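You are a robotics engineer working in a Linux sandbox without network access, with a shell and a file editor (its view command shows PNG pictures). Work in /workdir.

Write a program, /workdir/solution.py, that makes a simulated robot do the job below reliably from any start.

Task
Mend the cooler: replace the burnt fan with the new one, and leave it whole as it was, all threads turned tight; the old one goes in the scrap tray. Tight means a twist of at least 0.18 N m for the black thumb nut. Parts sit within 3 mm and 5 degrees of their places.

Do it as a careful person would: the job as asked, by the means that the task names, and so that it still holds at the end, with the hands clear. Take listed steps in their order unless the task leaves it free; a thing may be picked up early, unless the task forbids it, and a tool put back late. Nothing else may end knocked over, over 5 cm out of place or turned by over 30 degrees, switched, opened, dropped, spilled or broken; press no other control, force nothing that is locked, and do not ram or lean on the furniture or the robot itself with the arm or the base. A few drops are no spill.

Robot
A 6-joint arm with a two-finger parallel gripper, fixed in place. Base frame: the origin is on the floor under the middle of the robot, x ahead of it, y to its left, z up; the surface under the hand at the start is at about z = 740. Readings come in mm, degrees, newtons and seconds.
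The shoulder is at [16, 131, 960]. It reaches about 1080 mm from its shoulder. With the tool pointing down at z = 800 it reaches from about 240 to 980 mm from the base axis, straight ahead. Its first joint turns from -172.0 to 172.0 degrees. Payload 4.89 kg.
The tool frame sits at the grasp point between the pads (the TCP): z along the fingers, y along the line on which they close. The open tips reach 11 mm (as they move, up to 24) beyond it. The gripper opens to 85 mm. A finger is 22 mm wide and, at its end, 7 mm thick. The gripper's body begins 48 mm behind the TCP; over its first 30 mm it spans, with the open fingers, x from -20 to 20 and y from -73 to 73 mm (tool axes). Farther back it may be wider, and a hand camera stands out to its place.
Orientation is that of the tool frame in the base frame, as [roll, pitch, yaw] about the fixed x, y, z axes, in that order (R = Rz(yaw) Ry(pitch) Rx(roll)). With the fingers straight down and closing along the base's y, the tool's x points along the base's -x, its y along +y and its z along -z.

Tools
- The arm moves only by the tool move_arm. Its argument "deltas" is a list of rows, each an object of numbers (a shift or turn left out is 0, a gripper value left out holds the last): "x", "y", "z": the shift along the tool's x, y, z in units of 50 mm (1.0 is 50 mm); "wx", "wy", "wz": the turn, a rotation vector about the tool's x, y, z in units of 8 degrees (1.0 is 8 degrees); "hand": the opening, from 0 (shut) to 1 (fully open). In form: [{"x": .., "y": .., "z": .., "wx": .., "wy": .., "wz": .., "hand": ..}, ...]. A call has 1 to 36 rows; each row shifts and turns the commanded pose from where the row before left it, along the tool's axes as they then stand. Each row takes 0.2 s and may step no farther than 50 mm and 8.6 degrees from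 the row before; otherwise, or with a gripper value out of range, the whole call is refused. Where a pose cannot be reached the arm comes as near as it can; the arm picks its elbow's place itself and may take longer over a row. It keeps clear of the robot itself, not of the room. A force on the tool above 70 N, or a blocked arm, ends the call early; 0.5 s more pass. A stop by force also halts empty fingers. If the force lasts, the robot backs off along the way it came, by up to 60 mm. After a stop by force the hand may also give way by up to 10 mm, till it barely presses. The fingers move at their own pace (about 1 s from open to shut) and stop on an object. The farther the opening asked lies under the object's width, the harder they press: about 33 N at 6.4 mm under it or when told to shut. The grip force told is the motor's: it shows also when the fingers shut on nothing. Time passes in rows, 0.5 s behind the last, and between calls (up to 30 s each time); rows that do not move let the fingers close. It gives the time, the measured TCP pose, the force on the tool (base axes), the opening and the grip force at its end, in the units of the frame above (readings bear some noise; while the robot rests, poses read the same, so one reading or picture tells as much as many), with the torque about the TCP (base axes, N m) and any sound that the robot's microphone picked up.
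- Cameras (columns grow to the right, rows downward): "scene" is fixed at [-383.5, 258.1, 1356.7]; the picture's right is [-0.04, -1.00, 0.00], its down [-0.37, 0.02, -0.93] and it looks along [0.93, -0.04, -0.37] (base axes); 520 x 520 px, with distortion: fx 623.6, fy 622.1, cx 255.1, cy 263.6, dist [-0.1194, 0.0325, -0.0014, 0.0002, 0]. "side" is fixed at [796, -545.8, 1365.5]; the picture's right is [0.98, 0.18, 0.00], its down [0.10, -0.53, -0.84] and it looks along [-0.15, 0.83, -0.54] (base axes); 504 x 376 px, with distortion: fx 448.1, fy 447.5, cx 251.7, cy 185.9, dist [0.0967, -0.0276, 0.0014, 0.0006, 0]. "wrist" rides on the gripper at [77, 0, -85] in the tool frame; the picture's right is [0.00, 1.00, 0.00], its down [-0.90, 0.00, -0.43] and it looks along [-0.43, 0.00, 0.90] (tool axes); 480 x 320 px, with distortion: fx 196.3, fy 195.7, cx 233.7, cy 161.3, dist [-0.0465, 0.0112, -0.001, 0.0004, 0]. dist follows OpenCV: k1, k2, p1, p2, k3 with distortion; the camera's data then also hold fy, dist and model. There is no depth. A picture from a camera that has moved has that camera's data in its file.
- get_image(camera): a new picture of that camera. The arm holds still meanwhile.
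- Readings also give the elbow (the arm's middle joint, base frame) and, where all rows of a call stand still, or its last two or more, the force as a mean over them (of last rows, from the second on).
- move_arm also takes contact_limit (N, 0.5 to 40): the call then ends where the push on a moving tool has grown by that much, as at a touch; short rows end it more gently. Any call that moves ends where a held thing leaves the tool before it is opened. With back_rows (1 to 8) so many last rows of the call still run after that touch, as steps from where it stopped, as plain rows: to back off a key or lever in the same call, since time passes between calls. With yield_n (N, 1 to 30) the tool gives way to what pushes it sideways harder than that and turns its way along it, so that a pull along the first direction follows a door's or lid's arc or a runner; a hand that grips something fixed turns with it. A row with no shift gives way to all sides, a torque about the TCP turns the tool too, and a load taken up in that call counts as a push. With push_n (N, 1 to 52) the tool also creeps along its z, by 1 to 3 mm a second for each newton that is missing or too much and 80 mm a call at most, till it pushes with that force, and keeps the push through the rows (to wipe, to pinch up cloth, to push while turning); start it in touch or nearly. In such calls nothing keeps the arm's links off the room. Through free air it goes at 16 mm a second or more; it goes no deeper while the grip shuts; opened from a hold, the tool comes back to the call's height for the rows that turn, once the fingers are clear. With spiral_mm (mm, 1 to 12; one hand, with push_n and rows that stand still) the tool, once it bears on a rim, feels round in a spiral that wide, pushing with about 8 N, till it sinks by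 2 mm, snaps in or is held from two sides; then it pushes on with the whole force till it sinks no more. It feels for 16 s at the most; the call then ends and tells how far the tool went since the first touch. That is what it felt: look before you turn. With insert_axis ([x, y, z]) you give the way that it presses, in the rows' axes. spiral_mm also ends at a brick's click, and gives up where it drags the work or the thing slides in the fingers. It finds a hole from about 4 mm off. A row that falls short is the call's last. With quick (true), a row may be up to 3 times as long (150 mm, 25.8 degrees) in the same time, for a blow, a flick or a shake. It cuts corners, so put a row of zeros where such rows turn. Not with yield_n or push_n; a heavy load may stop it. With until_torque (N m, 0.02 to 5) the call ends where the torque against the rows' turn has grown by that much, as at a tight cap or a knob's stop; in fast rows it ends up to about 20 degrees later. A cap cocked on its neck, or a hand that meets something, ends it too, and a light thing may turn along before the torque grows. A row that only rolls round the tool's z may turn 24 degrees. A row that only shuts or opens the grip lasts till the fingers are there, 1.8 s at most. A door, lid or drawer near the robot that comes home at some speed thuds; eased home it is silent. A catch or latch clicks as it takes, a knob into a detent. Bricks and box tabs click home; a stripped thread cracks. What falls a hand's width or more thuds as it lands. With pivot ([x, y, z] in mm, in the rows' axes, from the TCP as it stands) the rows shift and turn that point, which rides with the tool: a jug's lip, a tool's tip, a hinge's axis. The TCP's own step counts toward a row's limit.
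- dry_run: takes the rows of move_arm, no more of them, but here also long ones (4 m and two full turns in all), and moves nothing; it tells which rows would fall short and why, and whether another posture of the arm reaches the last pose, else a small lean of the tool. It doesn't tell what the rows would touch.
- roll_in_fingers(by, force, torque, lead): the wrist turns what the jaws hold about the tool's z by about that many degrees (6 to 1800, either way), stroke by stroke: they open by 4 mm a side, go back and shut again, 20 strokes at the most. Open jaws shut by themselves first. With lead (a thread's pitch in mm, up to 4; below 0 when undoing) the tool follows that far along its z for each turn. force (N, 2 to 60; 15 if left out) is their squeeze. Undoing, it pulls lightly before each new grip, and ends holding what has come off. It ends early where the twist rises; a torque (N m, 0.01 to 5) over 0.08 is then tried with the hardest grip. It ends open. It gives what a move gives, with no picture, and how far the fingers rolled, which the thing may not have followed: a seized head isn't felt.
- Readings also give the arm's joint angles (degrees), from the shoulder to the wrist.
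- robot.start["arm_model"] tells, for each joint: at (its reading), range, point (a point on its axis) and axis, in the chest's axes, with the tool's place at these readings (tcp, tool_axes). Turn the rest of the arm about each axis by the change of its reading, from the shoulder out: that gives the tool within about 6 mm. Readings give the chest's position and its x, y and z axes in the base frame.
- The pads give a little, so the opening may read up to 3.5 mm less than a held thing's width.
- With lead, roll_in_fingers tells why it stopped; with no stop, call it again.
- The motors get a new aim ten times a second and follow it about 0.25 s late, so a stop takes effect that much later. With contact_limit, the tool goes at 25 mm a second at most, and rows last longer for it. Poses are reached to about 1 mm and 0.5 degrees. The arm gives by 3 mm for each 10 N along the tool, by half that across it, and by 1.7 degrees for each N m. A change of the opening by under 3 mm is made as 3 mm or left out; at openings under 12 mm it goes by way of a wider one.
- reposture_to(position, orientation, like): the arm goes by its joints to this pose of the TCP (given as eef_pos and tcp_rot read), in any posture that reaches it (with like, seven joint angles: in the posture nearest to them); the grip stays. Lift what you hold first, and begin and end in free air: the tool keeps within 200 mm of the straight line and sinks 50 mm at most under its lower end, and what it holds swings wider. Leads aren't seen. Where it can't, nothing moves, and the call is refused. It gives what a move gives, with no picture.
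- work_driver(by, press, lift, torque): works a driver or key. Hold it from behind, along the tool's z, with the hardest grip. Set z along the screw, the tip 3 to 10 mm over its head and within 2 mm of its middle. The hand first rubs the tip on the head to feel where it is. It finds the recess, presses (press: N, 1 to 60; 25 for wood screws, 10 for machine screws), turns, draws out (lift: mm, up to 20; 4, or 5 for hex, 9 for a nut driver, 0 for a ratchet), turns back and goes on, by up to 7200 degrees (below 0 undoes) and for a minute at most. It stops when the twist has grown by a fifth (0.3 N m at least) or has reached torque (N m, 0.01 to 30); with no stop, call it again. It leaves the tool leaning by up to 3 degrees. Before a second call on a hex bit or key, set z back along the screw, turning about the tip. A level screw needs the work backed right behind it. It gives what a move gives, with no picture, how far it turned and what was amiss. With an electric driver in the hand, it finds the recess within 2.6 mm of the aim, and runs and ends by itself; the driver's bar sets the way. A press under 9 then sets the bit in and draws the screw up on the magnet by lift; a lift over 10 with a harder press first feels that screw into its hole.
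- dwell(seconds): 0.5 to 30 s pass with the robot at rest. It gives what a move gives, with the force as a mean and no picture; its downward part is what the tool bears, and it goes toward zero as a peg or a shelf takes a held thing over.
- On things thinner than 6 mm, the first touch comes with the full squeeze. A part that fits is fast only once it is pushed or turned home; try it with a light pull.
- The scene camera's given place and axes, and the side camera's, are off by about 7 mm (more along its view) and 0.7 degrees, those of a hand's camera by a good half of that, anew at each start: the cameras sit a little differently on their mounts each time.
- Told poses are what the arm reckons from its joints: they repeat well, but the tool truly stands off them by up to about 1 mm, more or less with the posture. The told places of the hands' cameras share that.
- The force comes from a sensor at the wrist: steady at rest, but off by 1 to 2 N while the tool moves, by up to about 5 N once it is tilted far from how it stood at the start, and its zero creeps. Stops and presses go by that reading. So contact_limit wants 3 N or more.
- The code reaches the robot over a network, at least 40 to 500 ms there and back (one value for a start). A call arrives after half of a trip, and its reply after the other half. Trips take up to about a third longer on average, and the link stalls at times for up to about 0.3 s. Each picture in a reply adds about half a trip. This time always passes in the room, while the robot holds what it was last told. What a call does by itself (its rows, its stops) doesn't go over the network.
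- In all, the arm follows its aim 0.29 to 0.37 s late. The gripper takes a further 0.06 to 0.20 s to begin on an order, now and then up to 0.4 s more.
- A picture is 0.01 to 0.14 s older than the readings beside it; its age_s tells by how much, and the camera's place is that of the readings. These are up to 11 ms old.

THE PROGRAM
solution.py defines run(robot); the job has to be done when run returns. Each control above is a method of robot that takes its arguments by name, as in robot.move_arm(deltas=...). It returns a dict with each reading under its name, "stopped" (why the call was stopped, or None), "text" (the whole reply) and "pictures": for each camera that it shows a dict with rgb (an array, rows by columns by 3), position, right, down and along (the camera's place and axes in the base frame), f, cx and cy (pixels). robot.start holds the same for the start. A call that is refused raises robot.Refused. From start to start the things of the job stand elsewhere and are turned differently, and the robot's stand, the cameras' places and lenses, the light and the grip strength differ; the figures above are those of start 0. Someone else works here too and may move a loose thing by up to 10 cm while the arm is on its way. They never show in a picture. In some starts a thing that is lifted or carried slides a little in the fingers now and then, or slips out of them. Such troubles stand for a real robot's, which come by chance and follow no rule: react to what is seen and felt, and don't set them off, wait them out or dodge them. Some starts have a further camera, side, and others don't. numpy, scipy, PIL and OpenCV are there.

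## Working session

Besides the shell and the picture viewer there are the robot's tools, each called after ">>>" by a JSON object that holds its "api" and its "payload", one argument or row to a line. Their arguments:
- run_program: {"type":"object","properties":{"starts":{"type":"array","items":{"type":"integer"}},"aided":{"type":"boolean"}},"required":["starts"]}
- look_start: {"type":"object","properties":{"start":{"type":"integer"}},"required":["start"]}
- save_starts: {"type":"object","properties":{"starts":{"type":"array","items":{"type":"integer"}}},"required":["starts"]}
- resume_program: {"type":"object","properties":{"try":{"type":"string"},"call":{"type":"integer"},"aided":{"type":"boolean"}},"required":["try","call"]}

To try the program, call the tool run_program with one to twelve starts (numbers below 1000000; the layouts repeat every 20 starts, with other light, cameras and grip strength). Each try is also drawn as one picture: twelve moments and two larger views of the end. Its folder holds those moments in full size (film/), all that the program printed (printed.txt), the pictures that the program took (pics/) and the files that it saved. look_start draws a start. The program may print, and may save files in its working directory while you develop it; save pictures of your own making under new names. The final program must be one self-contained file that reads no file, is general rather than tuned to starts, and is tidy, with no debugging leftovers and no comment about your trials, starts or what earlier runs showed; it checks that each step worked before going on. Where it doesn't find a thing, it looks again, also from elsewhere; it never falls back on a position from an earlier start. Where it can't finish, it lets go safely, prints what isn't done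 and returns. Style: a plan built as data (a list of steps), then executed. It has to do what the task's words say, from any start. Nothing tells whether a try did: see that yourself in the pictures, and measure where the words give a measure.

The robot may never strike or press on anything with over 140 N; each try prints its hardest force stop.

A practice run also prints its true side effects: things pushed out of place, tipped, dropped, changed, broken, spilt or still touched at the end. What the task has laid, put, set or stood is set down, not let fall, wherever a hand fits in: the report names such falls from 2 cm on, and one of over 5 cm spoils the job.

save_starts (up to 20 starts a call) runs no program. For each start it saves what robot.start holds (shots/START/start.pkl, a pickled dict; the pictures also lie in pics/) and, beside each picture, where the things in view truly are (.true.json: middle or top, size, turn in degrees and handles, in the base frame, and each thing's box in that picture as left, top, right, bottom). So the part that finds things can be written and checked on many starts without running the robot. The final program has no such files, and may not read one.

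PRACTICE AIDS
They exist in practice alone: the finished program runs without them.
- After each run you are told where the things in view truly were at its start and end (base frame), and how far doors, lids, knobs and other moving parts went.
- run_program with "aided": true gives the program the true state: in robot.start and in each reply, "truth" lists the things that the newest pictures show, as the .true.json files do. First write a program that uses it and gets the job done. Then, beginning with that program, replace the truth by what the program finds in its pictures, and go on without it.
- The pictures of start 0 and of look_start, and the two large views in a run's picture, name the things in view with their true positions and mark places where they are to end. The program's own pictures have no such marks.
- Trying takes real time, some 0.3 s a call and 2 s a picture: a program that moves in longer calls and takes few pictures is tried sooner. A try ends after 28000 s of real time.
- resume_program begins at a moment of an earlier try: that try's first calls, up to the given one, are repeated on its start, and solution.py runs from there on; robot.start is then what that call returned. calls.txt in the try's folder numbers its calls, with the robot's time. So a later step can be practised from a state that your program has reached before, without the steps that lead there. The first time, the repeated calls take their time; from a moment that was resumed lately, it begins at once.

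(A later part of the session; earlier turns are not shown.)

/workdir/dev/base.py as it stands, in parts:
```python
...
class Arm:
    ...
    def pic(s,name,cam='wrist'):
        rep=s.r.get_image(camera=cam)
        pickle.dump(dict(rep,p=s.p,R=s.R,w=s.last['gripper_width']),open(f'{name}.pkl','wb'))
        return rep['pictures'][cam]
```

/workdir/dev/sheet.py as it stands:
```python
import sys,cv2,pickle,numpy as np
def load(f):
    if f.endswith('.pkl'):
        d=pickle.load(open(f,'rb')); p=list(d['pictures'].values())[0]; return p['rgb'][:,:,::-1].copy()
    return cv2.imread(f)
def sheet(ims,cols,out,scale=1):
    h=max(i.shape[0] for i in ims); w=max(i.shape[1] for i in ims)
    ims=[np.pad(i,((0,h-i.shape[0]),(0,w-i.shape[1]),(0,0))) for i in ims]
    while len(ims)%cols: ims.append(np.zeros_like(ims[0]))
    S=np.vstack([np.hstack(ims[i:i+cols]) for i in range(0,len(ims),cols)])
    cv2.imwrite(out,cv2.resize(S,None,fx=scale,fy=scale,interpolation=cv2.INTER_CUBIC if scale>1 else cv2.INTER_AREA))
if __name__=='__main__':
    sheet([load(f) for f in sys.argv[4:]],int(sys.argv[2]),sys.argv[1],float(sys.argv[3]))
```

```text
truly, at the start (base frame, mm): fan middle [780.0, -256.0, 800.0], turned -90.0 degrees; fan middle [655.0, -356.0, 754.0], turned -51.0 degrees; fan middle [780.0, -344.0, 800.0], turned -90.0 degrees; blue fan frame middle [780.0, -300.0, 819.0], turned -90.0 degrees; yellow filter cassette middle [780.0, -300.0, 830.0], turned -90.0 degrees; fan grille middle [780.0, -300.0, 840.0], turned -90.0 degrees; black thumb nut middle [780.0, -218.0, 853.0], turned -90.0 degrees; black thumb nut middle [780.0, -382.0, 853.0], turned -90.0 degrees; burnt fan middle [780.0, -300.0, 800.0], turned -90.0 degrees; scrap tray top [765.0, -503.0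, 744.0], turned -14.0 degrees
truly, at the end (base frame, mm): fan middle [780.0, -256.0, 800.0], turned -90.0 degrees; fan middle [580.0, -300.0, 754.0], turned 0.0 degrees; fan middle [780.0, -344.0, 800.0], turned -90.0 degrees; blue fan frame middle [780.0, -300.0, 819.0], turned -90.0 degrees; yellow filter cassette middle [780.0, -300.0, 830.0], turned -90.0 degrees; fan grille middle [780.0, -300.0, 840.0], turned -90.0 degrees; black thumb nut middle [780.0, -218.0, 853.0], turned -90.0 degrees; black thumb nut middle [780.0, -382.0, 853.0], turned -90.0 degrees; burnt fan middle [780.0, -300.0, 800.0], turned -90.0 degrees; scrap tray top [765.0, -503.0, 744.0], turned -14.0 degrees; scrap tray middle [765.0, -503.0, 755.0], turned -14.0 degrees; leaflet middle [987.0, -233.0, 873.0], turned -95.0 degrees
fan [655.0, -356.0, 754.0] -51.0 start [[655.0, -356.0, 754.0]]
up t 38.5 rel [ 0.1  0.4 22.5] tilt 0 w 39.9 ff 41.0  []
over t 40.7 rel [ 0.2  0.3 22.6] tilt 0 w 39.9 ff 41.0  []
low t 42.5 rel [-0.5  0.3 22.5] tilt 0 w 39.9 ff 41.0  []
go[ 610. -400.  770.] t 44.6 p [610.4, -400.7, 776.8] [180.0, -0.2, -90.2] F [0.3, -0.4, 0.4] Tz 0.02 w 39.9 ff 40.5 j7 -137.2 stopped in row 7: the force on the tool changed by as much as was aske 
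  fan [610.0, -401.0, 754.0] 0.0 0
up t 57.1 rel [ 0.7 -0.6 22.8] tilt 0 w 39.9 ff 40.6  []
over t 59.2 rel [-0.1 -0.3 25.6] tilt 0 w 39.9 ff 40.8  []
low t 60.8 rel [ 0.8  0.1 25.4] tilt 0 w 39.9 ff 40.9  []
go[ 610. -180.  770.] t 62.6 p [609.0, -179.4, 779.5] [-179.9, 0.4, -89.7] F [0.4, -0.5, 0.6] Tz 0.03 w 39.9 ff 40.8 j7 -122.0 stopped in row 6: the force on the tool changed by as much as was aske 
  fan [609.0, -180.0, 754.0] 0.0 0
up t 75.3 rel [-56.   57.2 160.6] tilt 0 w 0.0 ff 32.9  []
over t 77.3 rel [ 54.4 227.6 161. ] tilt 0 w 0.0 ff 32.9  []
low t 79.0 rel [ 53.8 228.3  31.1] tilt 0 w 0.0 ff 33.3  []
  fan [552.0, -124.0, 754.0] 0.0 0
up t 96.6 rel [-0.6  0.3 22.3] tilt 0 w 39.9 ff 39.4  []
over t 98.4 rel [-0.4 -0.1 22.7] tilt 0 w 39.9 ff 40.0  []
low t 100.1 rel [-0.2 -0.1 22.3] tilt 0 w 39.9 ff 39.7  []
go[ 580. -300.  770.] t 102.1 p [580.2, -300.4, 776.6] [180.0, -0.1, -90.1] F [0.1, -0.5, 0.4] Tz 0.03 w 39.9 ff 39.8 j7 -132.8 stopped in row 7: the force on the tool changed by as much as was aske 
  fan [580.0, -300.0, 754.0] 0.0 0

start 8: the program ran to its end; ended at 110 s after 89 calls; force stops 0; side effects: none; picture: runs/010_start8/film.png
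truly, at the start (base frame, mm): fan middle [680.0, -256.0, 800.0], turned -90.0 degrees; fan middle [600.0, -528.0, 754.0], turned 81.0 degrees; fan middle [680.0, -344.0, 800.0], turned -90.0 degrees; blue fan frame middle [680.0, -300.0, 819.0], turned -90.0 degrees; yellow filter cassette middle [680.0, -300.0, 830.0], turned -90.0 degrees; fan grille middle [680.0, -300.0, 840.0], turned -90.0 degrees; black thumb nut middle [680.0, -218.0, 853.0], turned -90.0 degrees; black thumb nut middle [680.0, -382.0, 853.0], turned -90.0 degrees; burnt fan middle [680.0, -300.0, 800.0], turned -90.0 degrees; scrap tray top [734.0, -592.0, 744.0], turned 166.0 degrees
truly, at the end (base frame, mm): fan middle [680.0, -256.0, 800.0], turned -90.0 degrees; fan middle [685.0, 14.0, 754.0], turned 0.0 degrees; fan middle [680.0, -344.0, 800.0], turned -90.0 degrees; blue fan frame middle [680.0, -300.0, 819.0], turned -90.0 degrees; yellow filter cassette middle [680.0, -300.0, 830.0], turned -90.0 degrees; fan grille middle [680.0, -300.0, 840.0], turned -90.0 degrees; black thumb nut middle [680.0, -218.0, 853.0], turned -90.0 degrees; black thumb nut middle [680.0, -382.0, 853.0], turned -90.0 degrees; burnt fan middle [680.0, -300.0, 800.0], turned -90.0 degrees; scrap tray top [734.0, -592.0, 744.0], turned 166.0 degrees; leaflet middle [859.0, -220.0, 873.0], turned -81.0 degrees; scrap tray middle [734.0, -592.0, 755.0], turned 166.0 degrees
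fan [600.0, -528.0, 754.0] 81.0 start [[600.0, -528.0, 754.0]]
up t 35.7 rel [ 1.4 -0.5 24. ] tilt 0 w 40.0 ff 39.7  []
over t 45.3 rel [ 1.2 -0.1 24.4] tilt 0 w 40.0 ff 39.5  []
low t 47.0 rel [ 1.  -0.3 24.3] tilt 0 w 40.0 ff 39.1  []
go[ 510. -400.  770.] t 49.0 p [509.8, -400.6, 778.1] [-180.0, 0.0, -90.0] F [0.4, -0.7, 1.6] Tz 0.04 w 40.0 ff 39.6 j7 -144.6 stopped in row 7: the force on the tool changed by as much as was aske 
  fan [510.0, -401.0, 754.0] 0.0 0
up t 60.9 rel [ 0.3 -0.9 22.9] tilt 0 w 40.0 ff 40.5  []
over t 62.9 rel [ 1.  -0.5 22.8] tilt 0 w 40.0 ff 41.0  []
low t 64.5 rel [ 0.3 -0.7 24. ] tilt 0 w 40.0 ff 41.0  []
go[ 510. -180.  770.] t 66.4 p [510.6, -179.5, 777.5] [-180.0, -0.1, -89.9] F [-0.1, -0.3, 1.2] Tz 0.03 w 40.0 ff 41.5 j7 -127.8 stopped in row 6: the force on the tool changed by as much as was aske 
  fan [511.0, -180.0, 754.0] 0.0 0
up t 79.1 rel [-0.5 -0.1 23.1] tilt 0 w 40.0 ff 40.1  []
over t 81.2 rel [-0.8 -0.5 22.9] tilt 0 w 40.0 ff 39.7  []
low t 82.8 rel [-0.6 -0.4 23.6] tilt 0 w 40.0 ff 39.8  []
go[680. -70. 770.] t 84.8 p [680.9, -70.9, 777.4] [-179.9, 0.1, -90.1] F [0.3, -0.1, 1.0] Tz 0.02 w 40.0 ff 40.0 j7 -108.9 stopped in row 6: the force on the tool changed by as much as was aske 
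  fan [681.0, -71.0, 754.0] 0.0 0
up t 99.0 rel [ -4.4  85.7 160.8] tilt 0 w 0.0 ff 33.1  []
over t 102.2 rel [-313.7 -204.5  161.7] tilt 0 w 0.0 ff 33.0  []
low t 103.8 rel [-314.7 -204.4   30.9] tilt 0 w 0.0 ff 32.6  []
  fan [685.0, 14.0, 754.0] 0.0 0

start 12: the program ran to its end; ended at 123 s after 89 calls; force stops 0; side effects: none; picture: runs/010_start12/film.png
truly, at the start (base frame, mm): fan middle [680.0, -156.0, 800.0], turned -90.0 degrees; fan middle [775.0, -230.0, 754.0], turned 7.0 degrees; fan middle [680.0, -244.0, 800.0], turned -90.0 degrees; blue fan frame middle [680.0, -200.0, 819.0], turned -90.0 degrees; yellow filter cassette middle [680.0, -200.0, 830.0], turned -90.0 degrees; fan grille middle [680.0, -200.0, 840.0], turned -90.0 degrees; black thumb nut middle [680.0, -118.0, 853.0], turned -90.0 degrees; black thumb nut middle [680.0, -282.0, 853.0], turned -90.0 degrees; burnt fan middle [680.0, -200.0, 800.0], turned -90.0 degrees; scrap tray top [700.0, -555.0, 744.0], turned -90.0 degrees
truly, at the end (base frame, mm): fan middle [680.0, -156.0, 800.0], turned -90.0 degrees; fan middle [689.0, 71.0, 754.0], turned 0.0 degrees; fan middle [680.0, -244.0, 800.0], turned -90.0 degrees; blue fan frame middle [680.0, -200.0, 819.0], turned -90.0 degrees; yellow filter cassette middle [680.0, -200.0, 830.0], turned -90.0 degrees; fan grille middle [680.0, -200.0, 840.0], turned -90.0 degrees; black thumb nut middle [680.0, -118.0, 853.0], turned -90.0 degrees; black thumb nut middle [680.0, -282.0, 853.0], turned -90.0 degrees; burnt fan middle [680.0, -200.0, 800.0], turned -90.0 degrees; scrap tray top [700.0, -555.0, 744.0], turned -90.0 degrees; scrap tray middle [700.0, -555.0, 755.0], turned -90.0 degrees
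fan [775.0, -230.0, 754.0] 7.0 start [[775.0, -230.0, 754.0]]
up t 40.4 rel [-0.2 -0.8 31.1] tilt 1 w 39.9 ff 35.5  []
over t 49.6 rel [-0.2  0.4 31.7] tilt 1 w 39.9 ff 39.5  []
low t 51.7 rel [-0.2 -0.3 31.9] tilt 0 w 39.9 ff 39.3  []
go[ 510. -300.  770.] t 53.2 p [510.2, -299.2, 785.9] [179.9, 0.1, -90.4] F [0.4, 0.0, 0.1] Tz 0.0 w 39.9 ff 40.0 j7 -137.5 stopped in row 3: the force on the tool changed by as much as was aske 
  fan [510.0, -299.0, 754.0] -90.0 0
up t 68.5 rel [ 0.2  0.2 23.4] tilt 0 w 40.3 ff 40.9  []
over t 71.9 rel [ 0.1 -0.4 23.2] tilt 0 w 39.9 ff 41.1  []
low t 73.8 rel [-0.3  0.5 23.5] tilt 0 w 39.9 ff 40.4  []
go[510. -80. 770.] t 76.0 p [509.2, -79.9, 777.4] [-179.9, -0.1, -89.6] F [0.7, 0.1, 0.1] Tz -0.02 w 39.9 ff 40.2 j7 -117.6 stopped in row 6: the force on the tool changed by as much as was aske 
  fan [509.0, -80.0, 754.0] 0.0 0
up t 89.0 rel [ 0.6  0.7 22.9] tilt 0 w 39.9 ff 40.7  []
over t 91.3 rel [ 0.6  0.2 22.5] tilt 0 w 39.9 ff 40.5  []
low t 93.2 rel [ 0.4  0.5 23.4] tilt 0 w 39.9 ff 40.9  []
go[680.  30. 770.] t 95.3 p [679.9, 29.4, 777.0] [-179.9, -0.1, -90.1] F [-0.3, 0.2, -0.2] Tz 0.0 w 39.9 ff 40.8 j7 -99.7 stopped in row 6: the force on the tool changed by as much as was aske 
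  fan [680.0, 29.0, 754.0] 0.0 0
go[680.  29. 777.] t 107.5 p [680.6, 29.3, 787.6] [179.7, 0.0, 179.9] F [-0.3, -0.6, 0.5] Tz -0.02 w 57.8 ff 0.3 j7 -9.8 stopped in row 2: the force on the tool changed by as much as was aske 
up t 111.1 rel [ -9.7  43.  160.4] tilt 0 w 0.0 ff 29.7  []
over t 114.5 rel [-270.9 -207.9  162.6] tilt 0 w 0.0 ff 29.7  []
low t 116.4 rel [-271.3 -208.7   32.3] tilt 0 w 0.0 ff 29.4  []
  fan [689.0, 71.0, 754.0] 0.0 0

start 13: the program ran to its end; ended at 110 s after 87 calls; force stops 0; side effects: none; picture: runs/010_start13/film.png
truly, at the start (base frame, mm): fan middle [680.0, -156.0, 800.0], turned -90.0 degrees; fan middle [546.0, -246.0, 754.0], turned -77.0 degrees; fan middle [680.0, -244.0, 800.0], turned -90.0 degrees; blue fan frame middle [680.0, -200.0, 819.0], turned -90.0 degrees; yellow filter cassette middle [680.0, -200.0, 830.0], turned -90.0 degrees; fan grille middle [680.0, -200.0, 840.0], turned -90.0 degrees; black thumb nut middle [680.0, -118.0, 853.0], turned -90.0 degrees; black thumb nut middle [680.0, -282.0, 853.0], turned -90.0 degrees; burnt fan middle [680.0, -200.0, 800.0], turned -90.0 degrees; scrap tray top [700.0, -555.0, 744.0], turned -90.0 degrees
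truly, at the end (base frame, mm): fan middle [680.0, -156.0, 800.0], turned -90.0 degrees; fan middle [481.0, -201.0, 754.0], turned 0.0 degrees; fan middle [680.0, -244.0, 800.0], turned -90.0 degrees; blue fan frame middle [680.0, -200.0, 819.0], turned -90.0 degrees; yellow filter cassette middle [680.0, -200.0, 830.0], turned -90.0 degrees; fan grille middle [680.0, -200.0, 840.0], turned -90.0 degrees; black thumb nut middle [680.0, -118.0, 853.0], turned -90.0 degrees; black thumb nut middle [680.0, -282.0, 853.0], turned -90.0 degrees; burnt fan middle [680.0, -200.0, 800.0], turned -90.0 degrees; scrap tray top [700.0, -555.0, 744.0], turned -90.0 degrees; leaflet middle [913.0, -232.0, 873.0], turned -82.0 degrees; scrap tray middle [700.0, -555.0, 755.0], turned -90.0 degrees
fan [546.0, -246.0, 754.0] -77.0 start [[546.0, -246.0, 754.0]]
up t 38.1 rel [-0.2 -0.5 23.5] tilt 0 w 40.0 ff 37.8  []
over t 41.2 rel [ 0.1 -0.3 23.6] tilt 0 w 40.0 ff 38.2  []
low t 43.4 rel [ 0.3 -0.6 23.2] tilt 0 w 40.0 ff 37.5  []
go[ 510. -300.  770.] t 45.5 p [509.5, -299.4, 777.4] [180.0, 0.0, -90.3] F [-0.1, 0.4, 0.2] Tz 0.0 w 40.0 ff 38.2 j7 -137.8 stopped in row 6: the force on the tool changed by as much as was aske 
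  fan [510.0, -300.0, 754.0] -1.0 0
up t 59.6 rel [-0.1 -1.1 22.9] tilt 0 w 40.0 ff 37.7  []
over t 62.0 rel [-0.1 -0.6 24.2] tilt 0 w 40.0 ff 37.7  []
low t 63.9 rel [ 0.1 -0.2 22.9] tilt 0 w 40.0 ff 37.8  []
go[510. -80. 770.] t 66.0 p [510.0, -80.2, 777.4] [-179.9, 0.0, -89.9] F [0.1, -0.5, 0.2] Tz 0.02 w 40.0 ff 38.3 j7 -117.3 stopped in row 6: the force on the tool changed by as much as was aske 
  fan [511.0, -80.0, 754.0] 0.0 0
up t 80.0 rel [-0.5 -0.5 22.4] tilt 0 w 40.0 ff 37.7  []
over t 82.3 rel [-0.4 -0.6 22.9] tilt 0 w 40.0 ff 37.8  []
low t 84.2 rel [-0.9 -0.6 22.3] tilt 0 w 40.0 ff 37.6  []
go[680.  30. 770.] t 86.5 p [679.6, 30.2, 776.8] [-179.9, 0.0, -89.9] F [-0.4, 0.2, 0.2] Tz 0.02 w 40.0 ff 37.1 j7 -99.8 stopped in row 7: the force on the tool changed by as much as was aske 
  fan [680.0, 31.0, 754.0] 0.0 0
up t 99.9 rel [ 0.7 -1.1 23. ] tilt 0 w 40.0 ff 38.3  []
over t 102.5 rel [ 0.5 -0.2 22.9] tilt 0 w 40.0 ff 38.8  []
low t 104.4 rel [ 1. -1. 23.] tilt 0 w 40.0 ff 39.1  []
go[ 480. -200.  770.] t 106.7 p [480.3, -200.2, 777.2] [179.8, 0.1, -89.9] F [-0.4, 0.0, -0.2] Tz 0.02 w 40.0 ff 39.4 j7 -132.3 stopped in row 7: the force on the tool changed by as much as was aske 
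  fan [481.0, -201.0, 754.0] 0.0 0

start 14: the program ran to its end; ended at 136 s after 92 calls; force stops 0; side effects: none; picture: runs/010_start14/film.png
truly, at the start (base frame, mm): fan middle [680.0, -306.0, 800.0], turned -90.0 degrees; fan middle [782.0, -338.0, 754.0], turned 69.0 degrees; fan middle [680.0, -394.0, 800.0], turned -90.0 degrees; blue fan frame middle [680.0, -350.0, 819.0], turned -90.0 degrees; yellow filter cassette middle [680.0, -350.0, 830.0], turned -90.0 degrees; fan grille middle [680.0, -350.0, 840.0], turned -90.0 degrees; black thumb nut middle [680.0, -268.0, 853.0], turned -90.0 degrees; black thumb nut middle [680.0, -432.0, 853.0], turned -90.0 degrees; burnt fan middle [680.0, -350.0, 800.0], turned -90.0 degrees; scrap tray top [700.0, -705.0, 744.0], turned -90.0 degrees
truly, at the end (base frame, mm): fan middle [680.0, -306.0, 800.0], turned -90.0 degrees; fan middle [480.0, -351.0, 754.0], turned 0.0 degrees; fan middle [680.0, -394.0, 800.0], turned -90.0 degrees; blue fan frame middle [680.0, -350.0, 819.0], turned -90.0 degrees; yellow filter cassette middle [680.0, -350.0, 830.0], turned -90.0 degrees; fan grille middle [680.0, -350.0, 840.0], turned -90.0 degrees; black thumb nut middle [680.0, -268.0, 853.0], turned -90.0 degrees; black thumb nut middle [680.0, -432.0, 853.0], turned -90.0 degrees; burnt fan middle [680.0, -350.0, 800.0], turned -90.0 degrees; scrap tray top [700.0, -705.0, 744.0], turned -90.0 degrees; scrap tray middle [700.0, -705.0, 755.0], turned -90.0 degrees
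fan [782.0, -338.0, 754.0] 69.0 start [[782.0, -338.0, 754.0]]
up t 43.7 rel [-1.2 -0.4 22.8] tilt 0 w 40.0 ff 39.0  []
over t 46.5 rel [-1.7 -0.2 22.5] tilt 0 w 40.0 ff 39.3  []
low t 49.0 rel [-1.9  0.2 22.4] tilt 0 w 40.0 ff 38.0  []
go[ 510. -450.  770.] t 51.4 p [509.2, -450.6, 776.5] [179.9, -0.2, -90.5] F [-0.4, -0.1, 0.3] Tz 0.0 w 40.0 ff 38.8 j7 -146.7 stopped in row 6: the force on the tool changed by as much as was aske 
  fan [509.0, -449.0, 754.0] 89.0 0
up t 74.9 rel [-1.1 -0.6 23.5] tilt 0 w 40.0 ff 38.6  []
over t 85.0 rel [-0.1 -0.1 23.6] tilt 0 w 40.0 ff 38.5  []
low t 87.0 rel [-1.  -0.2 22.6] tilt 0 w 40.0 ff 38.8  []
go[ 510. -230.  770.] t 89.5 p [509.9, -231.2, 777.1] [-179.8, 0.1, -89.9] F [-0.4, -0.2, 0.2] Tz 0.01 w 40.0 ff 38.6 j7 -132.8 stopped in row 7: the force on the tool changed by as much as was aske 
  fan [510.0, -231.0, 754.0] 0.0 0
up t 104.4 rel [-0.2 -0.1 23.3] tilt 0 w 40.0 ff 38.3  []
over t 106.8 rel [ 0.   0.9 23.6] tilt 0 w 40.0 ff 38.7  []
low t 108.8 rel [-0.3  0.5 22.1] tilt 0 w 40.0 ff 38.3  []
go[ 680. -120.  770.] t 111.2 p [679.5, -119.3, 776.8] [179.7, 0.0, -89.9] F [-0.4, -0.7, 0.4] Tz 0.03 w 40.0 ff 38.6 j7 -113.2 stopped in row 6: the force on the tool changed by as much as was aske 
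  fan [679.0, -119.0, 754.0] 0.0 0
up t 125.1 rel [ 0.7  0.4 23.2] tilt 0 w 40.0 ff 39.5  []
over t 127.9 rel [-0.   0.5 22.4] tilt 0 w 40.0 ff 39.9  []
low t 129.9 rel [-1.1  0.2 22.8] tilt 0 w 40.0 ff 39.9  []
go[ 480. -350.  770.] t 132.2 p [479.6, -350.1, 777.0] [-179.7, 0.0, -89.9] F [-0.1, -0.2, 0.2] Tz 0.03 w 40.0 ff 39.9 j7 -144.2 stopped in row 6: the force on the tool changed by as much as was aske 
  fan [480.0, -351.0, 754.0] 0.0 0
```

```bash
cd /workdir; stat -c '%y %n' runs/010_*/printed.txt | sort | cut -c12-19,36- | tr '\n' ' '; python3 dev/sheet.py v/a.png 4 0.9 runs/010_start{0,2,6,7}/{survey,high,cal1,cal2}.pkl
```

```text
12:25:38 runs/010_start1/printed.txt 12:25:41 runs/010_start0/printed.txt 12:25:42 runs/010_start3/printed.txt 12:25:42 runs/010_start8/printed.txt 12:26:03 runs/010_start5/printed.txt 12:26:03 runs/010_start13/printed.txt 12:26:10 runs/010_start12/printed.txt 12:26:23 runs/010_start7/printed.txt 12:26:41 runs/010_start6/printed.txt 12:26:46 runs/010_start4/printed.txt 12:26:50 runs/010_start14/printed.txt 12:26:55 runs/010_start2/printed.txt 
```

View /workdir/v/a.png

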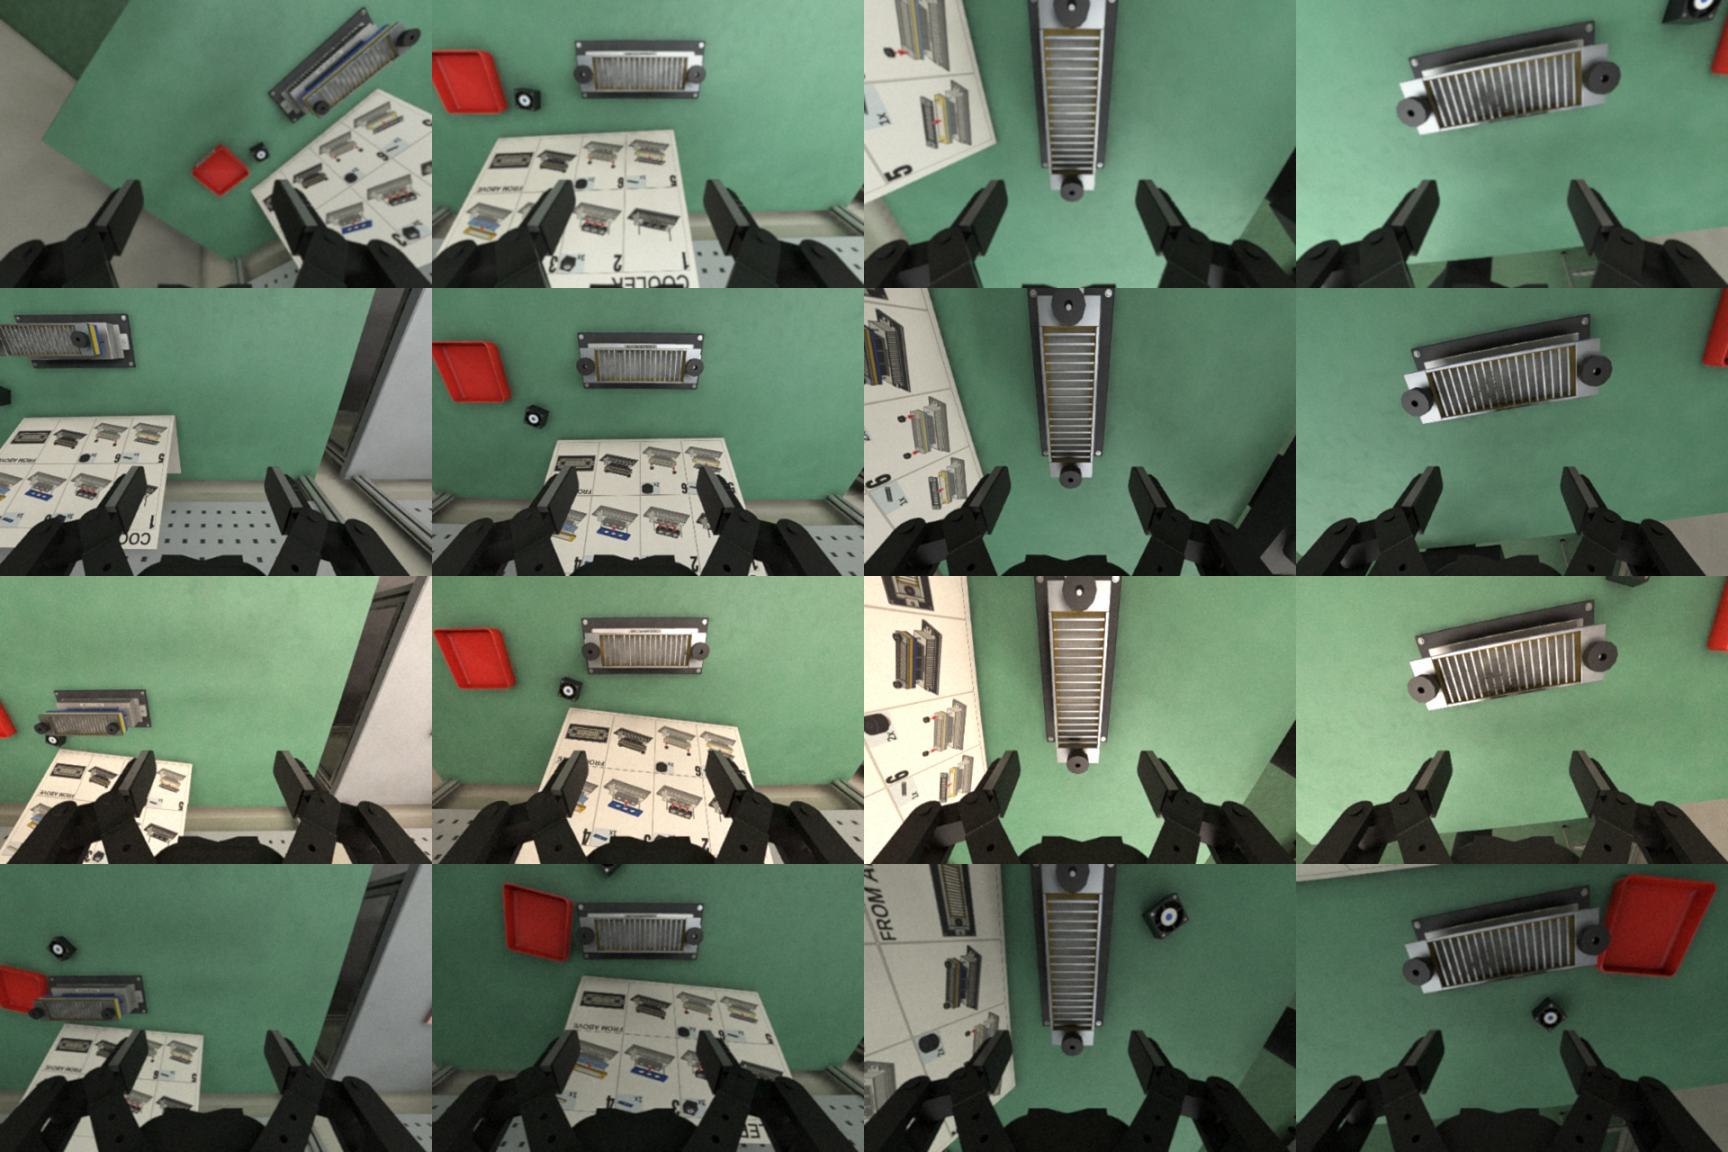

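```bash
cd /workdir; cat > dev/meas.py <<'EOF'
import numpy as np,cv2,pickle,json,glob
from scipy.spatial.transform import Rotation as Rot
def cam(p): return np.array(p['position'],float),np.array([p['right'],p['down'],p['along']],float).T
def proj(p,X):
    C,R=cam(p); q=(X-C)@R; x,y=q[:,0]/q[:,2],q[:,1]/q[:,2]; k1,k2,p1,p2,k3=p['dist']; r=x*x+y*y; s=1+k1*r+k2*r*r+k3*r**3
    return np.c_[p['f']*(x*s+2*p1*x*y+p2*(r+2*x*x))+p['cx'],p['fy']*(y*s+p1*(r+2*y*y)+2*p2*x*y)+p['cy']]
def ortho(p,c,z,half,res):
    xs=np.arange(-half[0],half[0],res); ys=np.arange(-half[1],half[1],res)
    U,V=np.meshgrid(xs,ys); X=np.c_[c[0]+V.ravel(),c[1]+U.ravel(),np.full(U.size,z)]
    uv=proj(p,X).astype(np.float32).reshape(*U.shape,2)
    im=cv2.remap(p['rgb'][:,:,::-1].copy(),uv[...,0],uv[...,1],cv2.INTER_CUBIC)
    for x in range(-200,201,20):
        i=int((x+half[0])/res); cv2.line(im,(i,0),(i,12),(0,0,255)); cv2.putText(im,str(x),(i-10,24),0,0.4,(0,0,255))
        i=int((x+half[1])/res); cv2.line(im,(0,i),(12,i),(0,0,255)); cv2.putText(im,str(x),(14,i+4),0,0.4,(0,0,255))
    return im
if __name__=='__main__':
    for s in range(20):
        d=pickle.load(open(f'shots/{s}/start.pkl','rb')); p=d['pictures']['wrist']; C,R=cam(p)
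        Rt=np.array(d['arm_model']['tool_axes']).T
        im=p['rgb'].reshape(-1,3).astype(float); g=(im[:,1]>im[:,0]*1.15)&(im[:,1]>im[:,2]*1.02)&(im[:,1]>50)
        print(s,np.round(Rt.T@(C-d['eef_pos']),1),np.round(Rt.T@R[:,2],3),p['f'],p['cx'],p['cy'],p['dist'][:2],'mat',np.median(im[g],0))
    L=lambda f:pickle.load(open(f,'rb'))['pictures']['wrist']
    a=ortho(L('runs/006_start10/seat2.pkl'),(630,-150),746,(140,65),0.25)
    b=ortho(L('runs/006_start10/seat2.pkl'),(630,-150),786,(140,50),0.25)
    c=ortho(L('runs/006_start10/t_frame.pkl'),(319,-149),750,(140,35),0.25)
    e=ortho(L('runs/006_start10/t_grille.pkl'),(500,-150),749,(140,35),0.25)
    f=ortho(L('runs/006_start10/t_cass.pkl'),(410,-149),752,(140,35),0.25)
    cv2.imwrite('v/a.png',np.vstack([a,b,c,e,f]))
EOF
python3 dev/meas.py
```

```text
0 [ 75.8   0.2 -84.1] [-0.43  -0.002  0.903] 196.3 233.7 161.3 [-0.0465  0.0112] mat [ 98. 144. 116.]
1 [ 77.8  -0.6 -84.1] [-0.43   0.001  0.903] 196.3 233.7 161.3 [-0.0465  0.0112] mat [ 86. 115.  91.]
2 [ 77.6   1.3 -84.1] [-0.429 -0.001  0.903] 196.3 233.7 161.3 [-0.0465  0.0112] mat [ 97. 140. 111.]
3 [ 75.9  -0.1 -84. ] [-0.431  0.001  0.902] 196.3 233.7 161.3 [-0.0465  0.0112] mat [113. 156. 121.]
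4 [ 76.   -0.7 -84.4] [-0.43   0.     0.903] 196.3 233.7 161.3 [-0.0465  0.0112] mat [103. 142. 102.]
5 [ 75.9   0.  -84.1] [-0.431 -0.001  0.903] 196.3 233.7 161.3 [-0.0465  0.0112] mat [ 90. 124.  95.]
6 [ 77.9   0.  -83.7] [-0.432  0.     0.902] 196.3 233.7 161.3 [-0.0465  0.0112] mat [118. 154. 116.]
7 [ 75.9   0.  -84.3] [-0.431  0.002  0.902] 196.3 233.7 161.3 [-0.0465  0.0112] mat [ 69. 103.  80.]
8 [ 76.5   1.2 -84.1] [-0.432 -0.001  0.902] 196.3 233.7 161.3 [-0.0465  0.0112] mat [117. 154. 113.]
9 [ 78.8   0.7 -83.2] [-0.43   0.     0.903] 196.3 233.7 161.3 [-0.0465  0.0112] mat [135. 175. 128.]
10 [ 78.   -0.2 -84. ] [-0.43   0.001  0.903] 196.3 233.7 161.3 [-0.0465  0.0112] mat [105. 145. 116.]
11 [ 75.9  -0.5 -83.8] [-0.429 -0.     0.903] 196.3 233.7 161.3 [-0.0465  0.0112] mat [ 82. 116.  90.]
12 [ 77.7   0.7 -84.1] [-0.43  -0.     0.903] 196.3 233.7 161.3 [-0.0465  0.0112] mat [115. 154. 117.]
13 [ 75.9  -0.8 -83.7] [-0.429  0.     0.903] 196.3 233.7 161.3 [-0.0465  0.0112] mat [ 80. 127. 106.]
14 [ 77.6   1.1 -83.7] [-0.43   0.001  0.903] 196.3 233.7 161.3 [-0.0465  0.0112] mat [ 98. 132.  99.]
15 [ 77.6  -0.7 -83.6] [-0.43   0.001  0.903] 196.3 233.7 161.3 [-0.0465  0.0112] mat [ 82. 124. 101.]
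16 [ 76.9   1.3 -84.2] [-0.43  -0.001  0.903] 196.3 233.7 161.3 [-0.0465  0.0112] mat [110. 147. 108.]
17 [ 76.1   1.  -83.9] [-0.429  0.001  0.903] 196.3 233.7 161.3 [-0.0465  0.0112] mat [ 86. 126. 100.]
18 [ 78.1  -0.4 -83.9] [-0.43   0.     0.903] 196.3 233.7 161.3 [-0.0465  0.0112] mat [ 82. 116.  91.]
19 [ 76.4  -0.7 -84.1] [-0.43  -0.001  0.903] 196.3 233.7 161.3 [-0.0465  0.0112] mat [ 94. 134. 106.]
```

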